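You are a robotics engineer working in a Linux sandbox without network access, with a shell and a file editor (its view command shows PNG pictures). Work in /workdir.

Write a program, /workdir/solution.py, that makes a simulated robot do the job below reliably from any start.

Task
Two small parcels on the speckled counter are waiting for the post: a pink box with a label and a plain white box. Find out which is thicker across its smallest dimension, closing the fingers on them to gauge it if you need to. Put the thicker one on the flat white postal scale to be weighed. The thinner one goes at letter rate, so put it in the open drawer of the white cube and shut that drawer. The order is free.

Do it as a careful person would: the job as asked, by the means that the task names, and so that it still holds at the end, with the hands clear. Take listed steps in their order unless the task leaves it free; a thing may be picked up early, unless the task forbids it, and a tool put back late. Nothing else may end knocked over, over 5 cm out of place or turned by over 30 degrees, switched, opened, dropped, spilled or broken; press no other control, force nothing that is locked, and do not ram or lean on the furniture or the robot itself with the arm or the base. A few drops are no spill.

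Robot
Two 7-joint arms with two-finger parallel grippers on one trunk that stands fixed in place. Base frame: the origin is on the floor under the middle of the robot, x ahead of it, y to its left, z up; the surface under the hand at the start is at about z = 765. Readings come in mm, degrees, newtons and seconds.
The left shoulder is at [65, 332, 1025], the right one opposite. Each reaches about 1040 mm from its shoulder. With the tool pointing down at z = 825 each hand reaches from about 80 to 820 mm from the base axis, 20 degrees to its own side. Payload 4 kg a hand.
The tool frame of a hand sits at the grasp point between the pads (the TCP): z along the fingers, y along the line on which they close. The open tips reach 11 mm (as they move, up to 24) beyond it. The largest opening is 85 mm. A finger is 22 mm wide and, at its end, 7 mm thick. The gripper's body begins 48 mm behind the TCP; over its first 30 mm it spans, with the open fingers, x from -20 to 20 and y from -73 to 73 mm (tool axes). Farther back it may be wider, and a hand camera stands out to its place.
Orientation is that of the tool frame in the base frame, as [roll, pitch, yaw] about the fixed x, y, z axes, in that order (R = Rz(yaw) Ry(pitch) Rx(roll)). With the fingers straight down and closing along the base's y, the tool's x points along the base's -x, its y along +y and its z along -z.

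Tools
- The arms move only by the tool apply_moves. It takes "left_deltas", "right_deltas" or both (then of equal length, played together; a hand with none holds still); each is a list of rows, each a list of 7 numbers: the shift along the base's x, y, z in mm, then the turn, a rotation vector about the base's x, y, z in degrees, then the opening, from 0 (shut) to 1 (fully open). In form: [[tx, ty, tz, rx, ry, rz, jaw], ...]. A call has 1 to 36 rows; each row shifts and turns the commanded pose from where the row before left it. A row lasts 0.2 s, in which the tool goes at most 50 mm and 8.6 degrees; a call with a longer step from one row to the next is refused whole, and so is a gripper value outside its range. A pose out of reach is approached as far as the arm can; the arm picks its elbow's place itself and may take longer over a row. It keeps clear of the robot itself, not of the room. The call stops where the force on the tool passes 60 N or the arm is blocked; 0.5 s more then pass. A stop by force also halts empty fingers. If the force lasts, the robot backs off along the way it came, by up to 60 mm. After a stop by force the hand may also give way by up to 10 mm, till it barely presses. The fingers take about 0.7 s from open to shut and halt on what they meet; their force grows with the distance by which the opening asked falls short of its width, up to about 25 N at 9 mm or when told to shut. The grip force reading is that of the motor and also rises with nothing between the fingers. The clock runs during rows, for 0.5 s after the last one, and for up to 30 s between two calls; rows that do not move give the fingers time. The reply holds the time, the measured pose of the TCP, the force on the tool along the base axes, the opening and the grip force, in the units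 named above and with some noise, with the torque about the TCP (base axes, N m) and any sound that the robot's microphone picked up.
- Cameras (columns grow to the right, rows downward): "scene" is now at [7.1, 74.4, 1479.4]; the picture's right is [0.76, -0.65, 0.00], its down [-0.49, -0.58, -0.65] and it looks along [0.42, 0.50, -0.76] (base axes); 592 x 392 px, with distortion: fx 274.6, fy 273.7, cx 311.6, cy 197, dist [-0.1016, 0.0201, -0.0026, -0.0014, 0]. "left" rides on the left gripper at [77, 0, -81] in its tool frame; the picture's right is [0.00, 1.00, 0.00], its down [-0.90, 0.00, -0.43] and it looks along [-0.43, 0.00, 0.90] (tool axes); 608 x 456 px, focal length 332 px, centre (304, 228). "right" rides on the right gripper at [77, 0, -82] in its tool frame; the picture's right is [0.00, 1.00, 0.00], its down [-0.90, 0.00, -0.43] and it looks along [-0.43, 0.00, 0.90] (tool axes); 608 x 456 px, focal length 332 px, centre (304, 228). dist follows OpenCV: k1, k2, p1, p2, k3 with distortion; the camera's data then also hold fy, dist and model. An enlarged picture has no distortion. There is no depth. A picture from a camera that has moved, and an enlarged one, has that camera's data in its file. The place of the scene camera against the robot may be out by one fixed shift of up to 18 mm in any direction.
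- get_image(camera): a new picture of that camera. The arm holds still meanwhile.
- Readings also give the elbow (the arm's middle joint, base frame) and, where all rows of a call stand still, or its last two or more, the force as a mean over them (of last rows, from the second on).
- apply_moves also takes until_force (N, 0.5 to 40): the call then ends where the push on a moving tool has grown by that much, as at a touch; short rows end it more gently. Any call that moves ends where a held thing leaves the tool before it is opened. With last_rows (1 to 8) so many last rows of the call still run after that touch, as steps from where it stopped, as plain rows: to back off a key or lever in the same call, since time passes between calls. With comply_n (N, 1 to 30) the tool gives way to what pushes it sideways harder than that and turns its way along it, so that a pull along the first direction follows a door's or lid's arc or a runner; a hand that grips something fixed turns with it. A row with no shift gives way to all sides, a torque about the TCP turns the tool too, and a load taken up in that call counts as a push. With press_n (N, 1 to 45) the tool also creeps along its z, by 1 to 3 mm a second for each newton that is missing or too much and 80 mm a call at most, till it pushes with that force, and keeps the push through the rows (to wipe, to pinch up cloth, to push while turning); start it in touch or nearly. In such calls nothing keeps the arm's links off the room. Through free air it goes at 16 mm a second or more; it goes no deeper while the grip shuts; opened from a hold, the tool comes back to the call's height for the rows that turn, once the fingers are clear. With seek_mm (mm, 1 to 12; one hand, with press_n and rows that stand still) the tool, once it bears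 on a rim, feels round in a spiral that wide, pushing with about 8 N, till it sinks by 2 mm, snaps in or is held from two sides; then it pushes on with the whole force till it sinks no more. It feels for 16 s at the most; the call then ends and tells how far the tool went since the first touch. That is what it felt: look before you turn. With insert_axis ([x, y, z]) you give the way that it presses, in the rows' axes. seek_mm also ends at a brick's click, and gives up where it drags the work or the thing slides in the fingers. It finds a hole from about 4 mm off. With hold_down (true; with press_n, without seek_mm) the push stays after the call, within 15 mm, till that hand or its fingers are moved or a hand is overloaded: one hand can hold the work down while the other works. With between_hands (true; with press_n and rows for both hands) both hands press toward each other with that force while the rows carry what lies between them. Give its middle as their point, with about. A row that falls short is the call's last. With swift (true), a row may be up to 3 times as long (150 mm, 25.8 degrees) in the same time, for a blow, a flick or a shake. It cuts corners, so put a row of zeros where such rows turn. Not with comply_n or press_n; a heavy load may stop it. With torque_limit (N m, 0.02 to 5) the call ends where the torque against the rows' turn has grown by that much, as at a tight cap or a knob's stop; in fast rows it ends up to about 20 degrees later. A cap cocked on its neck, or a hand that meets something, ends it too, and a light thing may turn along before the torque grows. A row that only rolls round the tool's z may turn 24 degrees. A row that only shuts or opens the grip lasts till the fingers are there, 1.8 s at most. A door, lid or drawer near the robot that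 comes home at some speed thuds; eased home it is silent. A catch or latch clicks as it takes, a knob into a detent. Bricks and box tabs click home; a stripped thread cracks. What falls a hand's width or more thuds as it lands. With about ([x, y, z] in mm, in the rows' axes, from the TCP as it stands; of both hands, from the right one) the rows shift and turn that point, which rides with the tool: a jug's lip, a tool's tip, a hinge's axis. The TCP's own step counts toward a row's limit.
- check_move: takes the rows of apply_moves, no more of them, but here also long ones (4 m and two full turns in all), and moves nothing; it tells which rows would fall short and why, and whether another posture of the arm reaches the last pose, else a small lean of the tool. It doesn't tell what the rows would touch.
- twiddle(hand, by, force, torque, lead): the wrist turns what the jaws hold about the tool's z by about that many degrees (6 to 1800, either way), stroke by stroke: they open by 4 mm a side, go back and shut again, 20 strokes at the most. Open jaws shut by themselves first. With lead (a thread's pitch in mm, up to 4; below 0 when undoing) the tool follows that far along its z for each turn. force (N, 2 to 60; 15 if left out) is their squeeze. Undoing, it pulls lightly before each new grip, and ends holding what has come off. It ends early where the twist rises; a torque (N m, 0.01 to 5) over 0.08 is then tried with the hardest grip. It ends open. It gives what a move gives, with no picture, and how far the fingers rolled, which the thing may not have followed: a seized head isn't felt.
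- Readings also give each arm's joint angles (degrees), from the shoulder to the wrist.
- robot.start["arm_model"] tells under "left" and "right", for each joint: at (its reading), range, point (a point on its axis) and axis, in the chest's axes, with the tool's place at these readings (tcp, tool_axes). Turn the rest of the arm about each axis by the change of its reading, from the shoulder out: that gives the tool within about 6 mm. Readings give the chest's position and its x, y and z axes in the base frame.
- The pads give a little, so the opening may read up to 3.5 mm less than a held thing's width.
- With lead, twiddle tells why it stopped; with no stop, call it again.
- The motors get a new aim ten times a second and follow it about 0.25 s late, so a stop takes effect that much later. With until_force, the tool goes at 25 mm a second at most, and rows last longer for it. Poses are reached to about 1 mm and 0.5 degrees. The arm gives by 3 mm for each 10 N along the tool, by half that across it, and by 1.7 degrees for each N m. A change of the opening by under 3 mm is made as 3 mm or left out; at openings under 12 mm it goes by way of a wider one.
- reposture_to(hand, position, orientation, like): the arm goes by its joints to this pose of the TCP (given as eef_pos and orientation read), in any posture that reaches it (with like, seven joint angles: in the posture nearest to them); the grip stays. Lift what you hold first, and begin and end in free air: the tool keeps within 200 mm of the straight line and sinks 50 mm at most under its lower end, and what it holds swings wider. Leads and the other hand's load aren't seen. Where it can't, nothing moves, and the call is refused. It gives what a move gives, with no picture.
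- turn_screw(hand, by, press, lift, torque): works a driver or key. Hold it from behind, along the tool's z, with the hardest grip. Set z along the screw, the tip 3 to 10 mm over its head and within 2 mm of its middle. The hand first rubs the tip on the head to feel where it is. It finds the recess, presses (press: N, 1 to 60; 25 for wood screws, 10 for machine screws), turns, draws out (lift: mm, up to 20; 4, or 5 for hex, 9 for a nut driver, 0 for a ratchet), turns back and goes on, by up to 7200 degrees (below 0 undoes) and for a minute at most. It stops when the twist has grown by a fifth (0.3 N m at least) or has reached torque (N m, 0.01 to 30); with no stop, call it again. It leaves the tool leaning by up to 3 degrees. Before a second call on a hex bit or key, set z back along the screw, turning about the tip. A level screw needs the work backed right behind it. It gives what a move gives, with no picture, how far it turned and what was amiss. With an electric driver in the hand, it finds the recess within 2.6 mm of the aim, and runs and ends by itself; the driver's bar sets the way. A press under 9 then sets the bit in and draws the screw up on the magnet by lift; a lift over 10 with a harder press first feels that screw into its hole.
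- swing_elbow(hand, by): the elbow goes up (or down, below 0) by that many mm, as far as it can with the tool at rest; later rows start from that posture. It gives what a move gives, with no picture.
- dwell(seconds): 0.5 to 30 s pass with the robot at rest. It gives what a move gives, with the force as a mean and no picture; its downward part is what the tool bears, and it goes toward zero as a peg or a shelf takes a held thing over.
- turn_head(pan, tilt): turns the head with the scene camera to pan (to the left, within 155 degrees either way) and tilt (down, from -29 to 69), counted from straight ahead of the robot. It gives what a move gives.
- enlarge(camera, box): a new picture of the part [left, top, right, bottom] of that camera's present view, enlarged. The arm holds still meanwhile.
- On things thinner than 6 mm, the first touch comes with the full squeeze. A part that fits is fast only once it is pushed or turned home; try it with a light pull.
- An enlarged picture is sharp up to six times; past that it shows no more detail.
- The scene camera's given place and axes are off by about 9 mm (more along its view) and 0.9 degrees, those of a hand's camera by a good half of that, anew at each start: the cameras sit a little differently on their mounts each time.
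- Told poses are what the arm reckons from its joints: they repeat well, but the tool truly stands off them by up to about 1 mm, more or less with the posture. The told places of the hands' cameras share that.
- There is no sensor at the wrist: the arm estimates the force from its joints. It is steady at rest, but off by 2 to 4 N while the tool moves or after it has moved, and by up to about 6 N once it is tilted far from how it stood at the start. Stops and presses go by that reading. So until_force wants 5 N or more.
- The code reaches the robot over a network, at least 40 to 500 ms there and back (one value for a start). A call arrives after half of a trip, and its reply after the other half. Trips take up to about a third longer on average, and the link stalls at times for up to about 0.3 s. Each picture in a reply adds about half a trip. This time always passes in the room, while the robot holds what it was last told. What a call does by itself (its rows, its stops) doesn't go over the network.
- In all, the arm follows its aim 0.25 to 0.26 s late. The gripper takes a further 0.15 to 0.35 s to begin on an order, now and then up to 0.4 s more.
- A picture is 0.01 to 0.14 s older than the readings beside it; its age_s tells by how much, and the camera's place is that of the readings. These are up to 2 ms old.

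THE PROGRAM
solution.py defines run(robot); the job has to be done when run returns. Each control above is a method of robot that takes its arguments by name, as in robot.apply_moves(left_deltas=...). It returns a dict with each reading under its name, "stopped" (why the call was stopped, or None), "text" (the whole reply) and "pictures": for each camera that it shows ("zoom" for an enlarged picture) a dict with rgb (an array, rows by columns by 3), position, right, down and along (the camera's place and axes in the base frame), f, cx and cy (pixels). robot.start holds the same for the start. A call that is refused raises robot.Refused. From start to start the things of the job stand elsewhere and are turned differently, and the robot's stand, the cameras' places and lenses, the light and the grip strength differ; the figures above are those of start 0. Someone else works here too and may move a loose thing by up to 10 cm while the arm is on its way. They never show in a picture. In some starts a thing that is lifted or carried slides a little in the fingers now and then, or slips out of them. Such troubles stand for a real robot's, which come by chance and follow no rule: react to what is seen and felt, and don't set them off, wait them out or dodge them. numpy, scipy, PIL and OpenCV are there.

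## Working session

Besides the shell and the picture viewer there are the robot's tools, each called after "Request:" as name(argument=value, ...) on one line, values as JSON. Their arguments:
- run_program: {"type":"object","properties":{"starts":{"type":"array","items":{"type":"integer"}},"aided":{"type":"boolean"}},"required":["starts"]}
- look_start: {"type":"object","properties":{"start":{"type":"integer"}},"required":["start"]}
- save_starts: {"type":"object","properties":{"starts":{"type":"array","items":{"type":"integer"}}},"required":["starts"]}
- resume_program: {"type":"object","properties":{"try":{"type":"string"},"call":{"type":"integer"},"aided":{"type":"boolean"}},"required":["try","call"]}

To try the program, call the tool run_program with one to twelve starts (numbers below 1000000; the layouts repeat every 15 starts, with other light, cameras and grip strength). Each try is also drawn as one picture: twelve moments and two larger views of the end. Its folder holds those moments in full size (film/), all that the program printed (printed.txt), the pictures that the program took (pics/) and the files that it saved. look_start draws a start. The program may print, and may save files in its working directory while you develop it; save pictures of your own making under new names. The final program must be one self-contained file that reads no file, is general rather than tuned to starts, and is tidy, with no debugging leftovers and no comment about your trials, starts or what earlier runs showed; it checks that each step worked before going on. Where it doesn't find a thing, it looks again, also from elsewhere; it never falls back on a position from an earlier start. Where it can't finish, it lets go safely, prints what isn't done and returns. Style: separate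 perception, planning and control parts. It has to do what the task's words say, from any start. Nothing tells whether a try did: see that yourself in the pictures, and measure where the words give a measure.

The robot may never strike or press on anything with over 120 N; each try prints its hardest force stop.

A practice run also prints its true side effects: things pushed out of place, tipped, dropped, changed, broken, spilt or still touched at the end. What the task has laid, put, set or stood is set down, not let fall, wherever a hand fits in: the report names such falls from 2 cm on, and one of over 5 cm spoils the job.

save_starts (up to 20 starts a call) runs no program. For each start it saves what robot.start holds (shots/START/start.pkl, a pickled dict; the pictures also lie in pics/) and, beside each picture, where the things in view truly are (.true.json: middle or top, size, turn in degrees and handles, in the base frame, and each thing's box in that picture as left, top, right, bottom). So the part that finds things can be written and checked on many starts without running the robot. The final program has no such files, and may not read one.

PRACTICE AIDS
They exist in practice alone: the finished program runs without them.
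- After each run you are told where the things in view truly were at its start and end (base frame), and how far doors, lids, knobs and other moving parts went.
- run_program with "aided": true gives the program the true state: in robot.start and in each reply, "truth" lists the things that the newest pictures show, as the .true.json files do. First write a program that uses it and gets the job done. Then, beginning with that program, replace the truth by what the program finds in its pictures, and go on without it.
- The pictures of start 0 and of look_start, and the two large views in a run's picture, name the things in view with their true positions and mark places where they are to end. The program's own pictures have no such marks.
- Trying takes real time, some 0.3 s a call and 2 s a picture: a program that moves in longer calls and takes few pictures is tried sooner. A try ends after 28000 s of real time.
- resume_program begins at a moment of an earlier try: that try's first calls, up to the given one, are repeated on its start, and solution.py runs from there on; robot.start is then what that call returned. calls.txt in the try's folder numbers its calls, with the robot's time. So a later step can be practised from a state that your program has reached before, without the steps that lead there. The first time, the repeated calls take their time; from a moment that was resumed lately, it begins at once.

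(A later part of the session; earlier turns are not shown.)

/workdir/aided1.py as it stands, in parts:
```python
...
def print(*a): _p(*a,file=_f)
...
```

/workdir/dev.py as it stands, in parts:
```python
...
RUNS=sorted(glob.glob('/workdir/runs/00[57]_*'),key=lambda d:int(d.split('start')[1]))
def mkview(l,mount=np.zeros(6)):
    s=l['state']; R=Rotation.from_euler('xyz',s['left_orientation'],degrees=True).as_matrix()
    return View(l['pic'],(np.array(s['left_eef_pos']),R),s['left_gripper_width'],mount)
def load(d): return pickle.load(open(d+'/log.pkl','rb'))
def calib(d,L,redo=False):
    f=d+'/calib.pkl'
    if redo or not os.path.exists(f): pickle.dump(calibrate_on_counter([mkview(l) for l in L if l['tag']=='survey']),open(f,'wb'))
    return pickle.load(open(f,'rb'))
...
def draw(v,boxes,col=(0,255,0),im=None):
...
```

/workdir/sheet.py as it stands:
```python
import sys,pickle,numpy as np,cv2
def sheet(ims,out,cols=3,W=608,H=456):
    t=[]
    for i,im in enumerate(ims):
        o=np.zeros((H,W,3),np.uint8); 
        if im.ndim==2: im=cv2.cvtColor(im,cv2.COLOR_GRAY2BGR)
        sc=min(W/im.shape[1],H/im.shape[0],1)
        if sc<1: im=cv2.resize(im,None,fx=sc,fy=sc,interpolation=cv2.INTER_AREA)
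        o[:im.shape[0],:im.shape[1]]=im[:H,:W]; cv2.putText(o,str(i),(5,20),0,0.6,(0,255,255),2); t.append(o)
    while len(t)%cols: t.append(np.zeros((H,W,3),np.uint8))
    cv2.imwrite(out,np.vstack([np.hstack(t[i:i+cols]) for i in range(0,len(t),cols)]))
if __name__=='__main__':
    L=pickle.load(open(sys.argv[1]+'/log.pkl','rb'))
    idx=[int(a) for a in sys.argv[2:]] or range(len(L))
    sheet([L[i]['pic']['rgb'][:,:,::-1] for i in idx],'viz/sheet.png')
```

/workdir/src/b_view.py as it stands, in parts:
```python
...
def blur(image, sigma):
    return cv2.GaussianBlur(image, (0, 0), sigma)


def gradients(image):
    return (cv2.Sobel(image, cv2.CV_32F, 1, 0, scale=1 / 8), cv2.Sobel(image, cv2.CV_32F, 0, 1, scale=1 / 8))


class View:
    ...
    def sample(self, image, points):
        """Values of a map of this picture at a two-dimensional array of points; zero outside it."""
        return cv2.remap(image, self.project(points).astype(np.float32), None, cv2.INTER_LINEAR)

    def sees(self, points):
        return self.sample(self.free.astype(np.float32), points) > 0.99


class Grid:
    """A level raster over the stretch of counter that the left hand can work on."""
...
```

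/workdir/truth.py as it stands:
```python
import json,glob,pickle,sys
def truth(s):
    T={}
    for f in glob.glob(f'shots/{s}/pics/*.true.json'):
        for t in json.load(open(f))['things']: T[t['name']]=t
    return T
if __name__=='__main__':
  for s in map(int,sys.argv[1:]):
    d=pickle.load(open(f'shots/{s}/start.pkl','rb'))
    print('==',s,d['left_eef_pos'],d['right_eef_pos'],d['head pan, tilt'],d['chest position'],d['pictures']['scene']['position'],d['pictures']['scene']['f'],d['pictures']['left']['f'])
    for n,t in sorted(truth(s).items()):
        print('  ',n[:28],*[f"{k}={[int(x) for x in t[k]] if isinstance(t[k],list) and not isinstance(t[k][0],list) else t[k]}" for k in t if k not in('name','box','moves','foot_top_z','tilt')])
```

```bash
cd /workdir && cat dev.py && cat t1.py && cat aided1.py && nproc && free -g && python3 -c "import cv2, numpy, scipy; print(cv2.__version__, numpy.__version__, scipy.__version__)"
```

```text
import pickle,glob,time,os,sys
import numpy as np
for _f in sorted(glob.glob('/workdir/src/[a-y]_*.py')): exec(compile(open(_f).read(),_f,'exec'))
from sheet import sheet
RUNS=sorted(glob.glob('/workdir/runs/00[57]_*'),key=lambda d:int(d.split('start')[1]))
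def mkview(l,mount=np.zeros(6)):
    s=l['state']; R=Rotation.from_euler('xyz',s['left_orientation'],degrees=True).as_matrix()
    return View(l['pic'],(np.array(s['left_eef_pos']),R),s['left_gripper_width'],mount)
def load(d): return pickle.load(open(d+'/log.pkl','rb'))
def calib(d,L,redo=False):
    f=d+'/calib.pkl'
    if redo or not os.path.exists(f): pickle.dump(calibrate_on_counter([mkview(l) for l in L if l['tag']=='survey']),open(f,'wb'))
    return pickle.load(open(f,'rb'))
def tbox(t): return Box(np.array(t['centre'],float),np.array(t['size'],float),turn('z',t['yaw']))
def draw(v,boxes,col=(0,255,0),im=None):
    if im is None:
        im=np.ascontiguousarray((255*(v.rgb[:,:,::-1]/255)**.8).astype(np.uint8)); im[~v.free,0]=200
    for b in boxes:
        p=v.project(b.corners)
        for i in range(8):
            for k in (1,2,4):
                if not i&k: cv2.line(im,tuple(np.clip(p[i]*8,-1e5,1e5).astype(int).tolist()),tuple(np.clip(p[i|k]*8,-1e5,1e5).astype(int).tolist()),col,1,cv2.LINE_AA,3)
    return im
np.set_printoptions(precision=1,suppress=True,linewidth=200)
from dev import *
ims=[]
for d in RUNS:
    L=load(d); t=time.time(); m,z=calib(d,L,True); print(d[-7:],m.round(2),round(z,1),round(time.time()-t,1))
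    if len(ims)<6:
        l=[l for l in L if l['tag'].startswith(['pre tag','pre clip','held'][len(ims)%3])][0]
        ims.append(draw(mkview(l,m),[tbox(t) for t in l['truth'] if t['name'] in('tag pack','clip box','postal scale')]))
sheet(ims,'viz/sheet.png')
import numpy as np, pickle, time
from scipy.spatial.transform import Rotation as Rot
def frame(phi,tilt=0,roll=0):
    c,s=np.cos(np.radians(phi)),np.sin(np.radians(phi))
    R=Rot.from_matrix(np.array([[c,s,0],[s,-c,0],[0,0,-1.]]).T)
    return R*Rot.from_euler('y',tilt,degrees=True)*Rot.from_euler('x',roll,degrees=True)
_f=open('out.txt','w',buffering=1); _p=print
def print(*a): _p(*a,file=_f)
class Slip(Exception): pass
class X:
    def __init__(s,robot):
        s.robot=robot; s.r=robot.start; s.log=[]; s.jaw=1; s.T={}; s.note(robot.start); s.ang=np.array([180.,0,0])
    def note(s,r):
        for t in r.get('truth') or []: s.T[t['name']]=t
    @property
    def p(s): return np.array(s.r['left_eef_pos'])
    def go(s,p=None,ang=None,jaw=None,step=40,tag='',**kw):
        p0=s.p; p=p0 if p is None else np.array(p,float)
        a1=s.ang if ang is None else np.array(list(ang)+[0]*(3-len(ang)),float)
        if jaw is not None: s.jaw=jaw
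        n=int(max(1,np.ceil(np.linalg.norm(p-p0)/step),np.ceil(np.linalg.norm(a1-s.ang)/7)))
        R=Rot.from_euler('xyz',s.r['left_orientation'],degrees=True); rows=[]
        for i in range(1,n+1):
            R1=frame(*(s.ang+(a1-s.ang)*i/n)); rows.append(list((p-p0)/n)+list((R1*R.inv()).as_rotvec(degrees=True))+[s.jaw]); R=R1
        s.ang=a1
        while rows:
            s.r=s.robot.apply_moves(left_deltas=rows[:36],**kw); rows=rows[36:]
            if s.r['stopped']:
                M=Rot.from_euler('xyz',s.r['left_orientation'],degrees=True).as_matrix()
                if not s.ang[1:].any(): s.ang[0]=np.degrees(np.arctan2(M[1,0],M[0,0]))
                break
        s.show(tag)
        if 'left the tool' in (s.r['stopped'] or ''): raise Slip()
        return s.r
    def show(s,tag,h='left'):
        r=s.r
        print(tag,r['time_s'],r[h+'_eef_pos'],np.round(r[h+'_joint angles']).astype(int),'elb',np.round(r[h+'_elbow']).astype(int),'F',r[h+'_contact_force'],'w',r[h+'_gripper_width'],r[h+'_gripper_force'],r['stopped'] or '',{k:v for k,v in r.items() if k not in s.robot.start and 'joints allow' not in k and k!='truth' and 'mean force' not in k} or '')
    def pic(s,tag='',cam='left'):
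        r=s.robot.get_image(camera=cam); p=r['pictures'][cam]; s.note(r)
        s.log.append(dict(tag=tag,cam=cam,pic=p,state={k:v for k,v in s.r.items() if k not in('pictures','truth')},truth=r.get('truth'),known=dict(s.T)))
    def save(s): pickle.dump(s.log,open('log.pkl','wb'))
def wrap90(a): return (a+90)%180-90
def pick(x,name,zg):
    for k in range(3):
        t=x.T[name]; c=np.array(t['centre']); phi=wrap90(t['yaw']+90)
        if c[1]>450 and phi>60: phi-=180
        top=t['foot_top_z'][1]
        x.go([x.p[0],x.p[1],max(x.p[2],950)],jaw=1)
        x.go([c[0],c[1],950],[phi],tag='above'); x.pic('above '+name)
        if np.linalg.norm(np.array(x.T[name]['centre'])-c)>3: print('MOVED',c,x.T[name]); continue
        x.go([c[0],c[1],top+35],tag='pre'); x.pic('pre '+name)
        if np.linalg.norm(np.array(x.T[name]['centre'])-c)>3: print('MOVED late',c,x.T[name]); continue
        x.go([c[0],c[1],zg],step=5,until_force=8,tag='down')
        x.go(jaw=(t['size'][0]+3)/85,tag='near'); x.go(jaw=(t['size'][0]-4)/85,tag='shut'); x.pic('grip '+name)
        return phi
def run(robot):
    x=X(robot)
    try: job(x,robot)
    finally: x.save()
def job(x,robot):
    r=robot.start; d=np.array([330,-400,1120])-r['right_eef_pos']; l=np.array([400,380,1100])-r['left_eef_pos']
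    x.r=robot.apply_moves(right_deltas=[list(d/14)+[0,0,-70/14,1]]*14,left_deltas=[list(l/14)+[0,0,-90/14,1]]*14); x.ang[0]=90; x.show('park','right'); x.show('park')
    x.r=robot.reposture_to(hand='left',position=[400,380,1100],orientation=list(frame(90).as_euler('xyz',degrees=True)),like=[-8,5,0,90,0,85,-82]); x.show('repost')
    for p,a in [([380,450,1100],[90]),([330,180,1100],[90]),([620,130,1100],[0]),([620,420,1100],[0]),([560,60,1100],[-90]),([500,330,1100],[-90]),([300,450,1080],[-90,-15])]:
        x.go(p,a,tag='survey'); x.pic('survey')
    dr=np.array(x.T['white cube lower drawer']['centre']); xf=dr[0]-140; yc=dr[1]
    x.go([xf+80,yc-170,1030],[-90,0],tag='drawer'); x.pic('drawer')
    x.go([400,400,1030])
    def white():
        phi=pick(x,'tag pack',849)
        x.go(x.p+[0,0,45],step=10,tag='lift'); x.pic('held')
        pan=np.array(x.T['postal scale pan']['top'])
        x.go([pan[0],pan[1],x.p[2]],[0],step=20,tag='carry'); x.pic('over scale')
        x.go(x.p-[0,0,40],step=2,until_force=6,tag='set')
        x.go(jaw=1,tag='open'); x.go([x.p[0],x.p[1],980]); x.pic('placed')
    def pink():
        phi=pick(x,'clip box',787)
        x.go(x.p+[0,0,60],step=10,tag='lift'); x.pic('held')
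        x.go([min(x.p[0],xf+120),min(x.p[1],yc-280),900],step=20,tag='carry')
        x.go([xf+90,yc-290,985],[90],step=20,tag='carry'); x.pic('stage')
        x.go([xf+85,yc-25,985],step=20,tag='carry'); x.pic('over drawer')
        x.go([xf+88,yc-25,920],step=5,until_force=8,tag='in')
        x.go([xf+104,yc-25,830],step=5,until_force=8,tag='in')
        x.go([xf+104,yc-25,795],step=2,until_force=6,tag='set')
        x.go(jaw=72/85,tag='open'); x.go([xf+88,yc-25,900],step=10,tag='out'); x.go([xf+85,yc-25,1000],step=10,tag='out'); x.pic('in drawer')
    for f,name in [(white,'tag pack'),(pink,'clip box')]:
        for k in range(3):
            try: f(); break
            except Slip:
                p=x.p; x.go([p[0],p[1],1020],jaw=1); x.pic('slip')
                if p[1]<yc-200:
                    x.go([p[0],p[1]-60,1040],[-90]); x.pic('slip'); x.go([p[0]+40,p[1],1040],[0]); x.pic('slip')
                t=x.T[name]; print('SLIPPED',p,t)
                if t['tilt']>5 and t['tilt']<175 or t['centre'][1]>yc-200: return
    x.go([xf+20,yc-60,1000],jaw=0,tag='front'); 
    x.go([xf-50,yc-70,990],[0,55],tag='front'); x.pic('front')
    x.go([xf-45,yc-70,885],tag='front',step=20); x.pic('front')
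    for k in range(6):
        x.go(x.p+[35,0,0],step=8,tag='push')
    x.go(x.p+[30,0,0],step=1,until_force=7,tag='push')
    x.pic('shut')
    x.go(x.p+[-100,-60,60],jaw=1,tag='back'); x.pic('shut'); x.go([xf+80,yc-250,1030],[-90,-10]); x.pic('shut'); x.pic('end','scene')
2
               total        used        free      shared  buff/cache   available
Mem:               3           0           3           0           0           3
Swap:              0           0           0
4.12.0 2.3.5 1.16.1
```

```bash
cd /workdir && cat sheet.py && cat > t2.py <<'E'
from dev import *
d=[r for r in RUNS if r.endswith('start'+sys.argv[1])][0]
L=load(d); m,z=calib(d,L)
ims=[draw(mkview(l,m),[]) for l in L if l['tag'] in('survey','drawer')]
sheet(ims,'viz/sheet.png',3)
E
python3 t2.py 4; python3 truth.py 4
```

```text
import sys,pickle,numpy as np,cv2
def sheet(ims,out,cols=3,W=608,H=456):
    t=[]
    for i,im in enumerate(ims):
        o=np.zeros((H,W,3),np.uint8); 
        if im.ndim==2: im=cv2.cvtColor(im,cv2.COLOR_GRAY2BGR)
        sc=min(W/im.shape[1],H/im.shape[0],1)
        if sc<1: im=cv2.resize(im,None,fx=sc,fy=sc,interpolation=cv2.INTER_AREA)
        o[:im.shape[0],:im.shape[1]]=im[:H,:W]; cv2.putText(o,str(i),(5,20),0,0.6,(0,255,255),2); t.append(o)
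    while len(t)%cols: t.append(np.zeros((H,W,3),np.uint8))
    cv2.imwrite(out,np.vstack([np.hstack(t[i:i+cols]) for i in range(0,len(t),cols)]))
if __name__=='__main__':
    L=pickle.load(open(sys.argv[1]+'/log.pkl','rb'))
    idx=[int(a) for a in sys.argv[2:]] or range(len(L))
    sheet([L[i]['pic']['rgb'][:,:,::-1] for i in idx],'viz/sheet.png')
== 4 [336.6, 498.4, 1058.9] [372.9, 51.0, 1022.6] [55.1, 60.0] [-0.2, -0.1, 1024.9] [  -9.    67.4 1462.8] 269.2 331.9
   beaded wooden stand centre=[630, 760, 1179] size=[330, 330, 136] yaw=0.0
   clip box centre=[384, 372, 777] size=[60, 90, 25] yaw=-128.0
   postal scale centre=[610, 330, 774] size=[170, 220, 18] yaw=0.0
   postal scale pan top=[610, 348, 783] size=[146, 140] yaw=0.0
   scrunchie centre=[180, 750, 738] size=[82, 78, 26] yaw=1.0
   tag pack centre=[423, 147, 815] size=[50, 90, 100] yaw=-113.0
   white backdrop board centre=[390, -235, 767] size=[300, 420, 5] yaw=3.0
   white cube lower drawer centre=[413, 772, 835] handles=[[247.0, 772.0, 857.0]] axis=[-1, 0, 0] now=200.0 shut_open=[0, 225]
   white cube lower drawer comp top=[431, 772, 786] size=[272, 292] yaw=-90.0
   white cube upper drawer centre=[613, 772, 995] handles=[[447.0, 772.0, 1017.0]] axis=[-1, 0, 0] now=0.0 shut_open=[0, 225]
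```

View /workdir/viz/sheet.png

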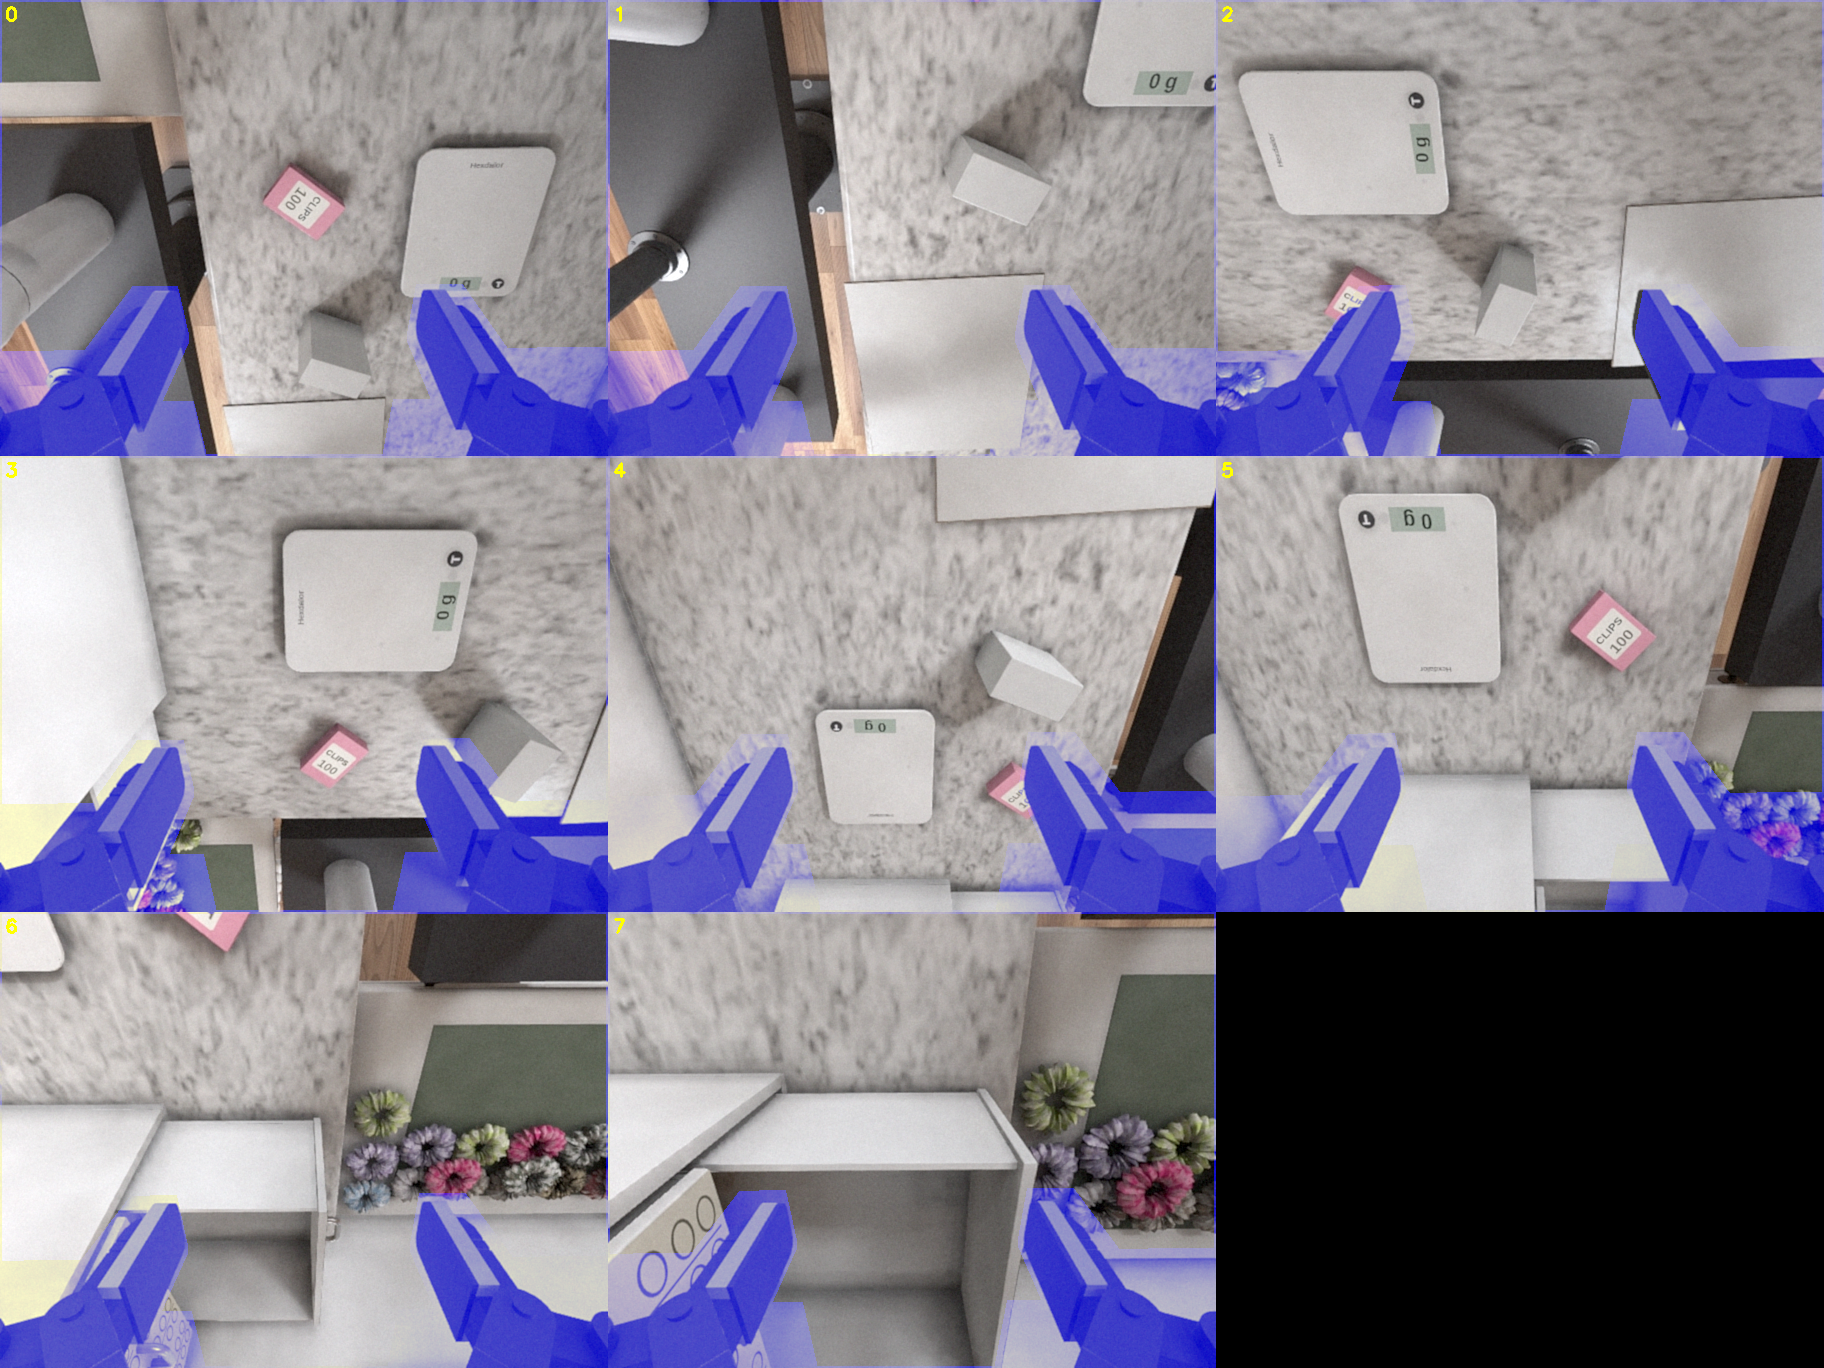

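```bash
cd /workdir && cat > t3.py <<'E'
from dev import *
ims=[]
for s in sys.argv[1:]:
    d=[r for r in RUNS if r.endswith('start'+s)][0]
    L=load(d); m,z=calib(d,L)
    v=mkview(L[1],m)
    gx,gy=gradients(blur(v.grey,1.3))
    xx,xy,yy=(blur(a,3) for a in(gx*gx,gx*gy,gy*gy))
    lo=np.sqrt(np.maximum((xx+yy)/2-np.hypot((xx-yy)/2,xy),0))
    print(s,np.percentile(lo[v.free],[2,10,25,50,75,90])*1000, np.percentile(np.hypot(gx,gy)[v.free],[10,25,50,75,90])*1000)
    ims+= [draw(v,[]),np.clip(lo*255/0.012,0,255).astype(np.uint8)]
    e=0.006
    n=gx*gx+gy*gy+e*e
    a,b=(gx*gx-gy*gy)/n,2*gx*gy/n
    hsv=np.dstack([np.degrees(np.arctan2(b,a))%360/2,np.full(a.shape,255),np.hypot(a,b)*255]).astype(np.uint8)
    ims.append(cv2.cvtColor(hsv,cv2.COLOR_HSV2BGR))
sheet(ims,'viz/sheet.png',3)
E
python3 t3.py 4 7 11
```

```text
4 [ 1.6  2.2  3.6  6.   9.5 14.4] [ 2.7  5.1 10.8 22.1 43.6]
7 [ 1.1  1.5  2.8  5.9  9.4 13.5] [ 2.2  4.6 10.4 21.6 41.3]
11 [ 1.1  1.6  3.   5.2  8.9 14.1] [ 2.4  4.6 10.4 22.3 45.3]
```

View /workdir/viz/sheet.png

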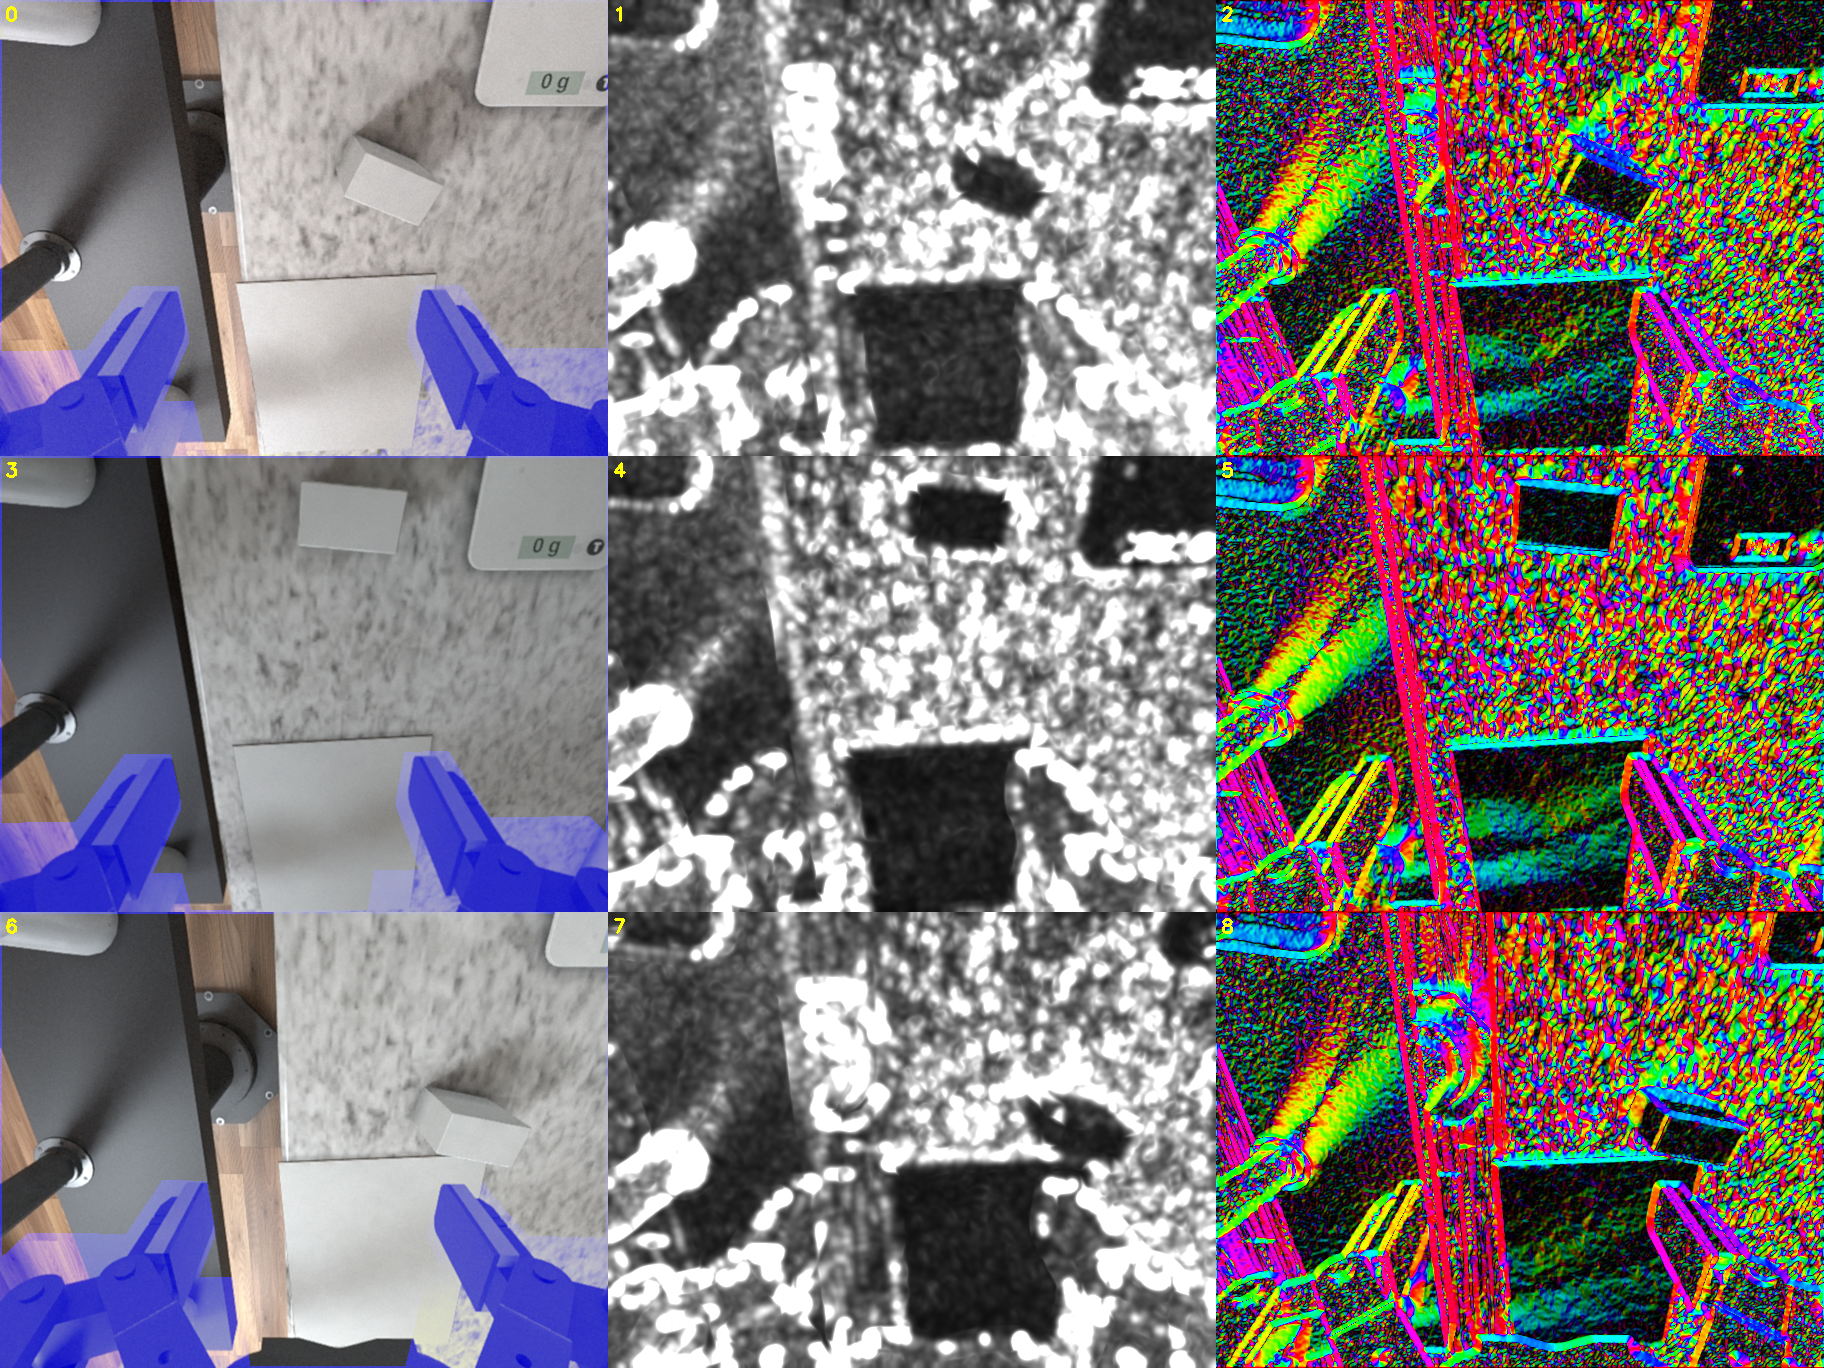

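```bash
cd /workdir && cat > t4.py <<'E'
from dev import *
ims=[]
for d in RUNS:
    L=load(d); m,z=calib(d,L)
    g=Grid(765+10,3)
    S=[];W=[];P=[]
    for l in L:
        if l['tag']!='survey': continue
        v=mkview(l,m)
        gx,gy=gradients(blur(v.grey,1.3))
        xx,xy,yy=(blur(a,2.5) for a in(gx*gx,gx*gy,gy*gy))
        lo=np.sqrt(np.maximum((xx+yy)/2-np.hypot((xx-yy)/2,xy),0))
        fl=np.percentile(lo[v.free],5)
        plain=np.clip((0.0035+fl-lo)/0.002,0,1).astype(np.float32)
        lg=np.log(blur(v.rgb,1.5)+10); lg-=np.median(lg[v.free],0)
        pink=np.clip(((lg[...,0]-lg[...,1])-0.12)/0.1,0,1)*np.clip(((lg[...,2]-lg[...,1])+0.02)/0.04,0,1)
        w=v.sees(g.points)&(np.linalg.norm((g.points-v.position)[...,:2],axis=-1)<480)
        W.append(w); S.append(v.sample(plain,g.points)*w); P.append(v.sample(pink.astype(np.float32),g.points)*w)
    n=np.sum(W,0); s=np.sum(S,0)/np.maximum(n,1); p=np.sum(P,0)/np.maximum(n,1)
    im=(np.dstack([np.where(n<2,0.5,s),s,np.maximum(s,p)])*255).astype(np.uint8)
    ims.append(np.ascontiguousarray(im))
sheet(ims,'viz/sheet.png',5,W=270,H=410)
E
python3 t4.py
```

```text
(no output)
```

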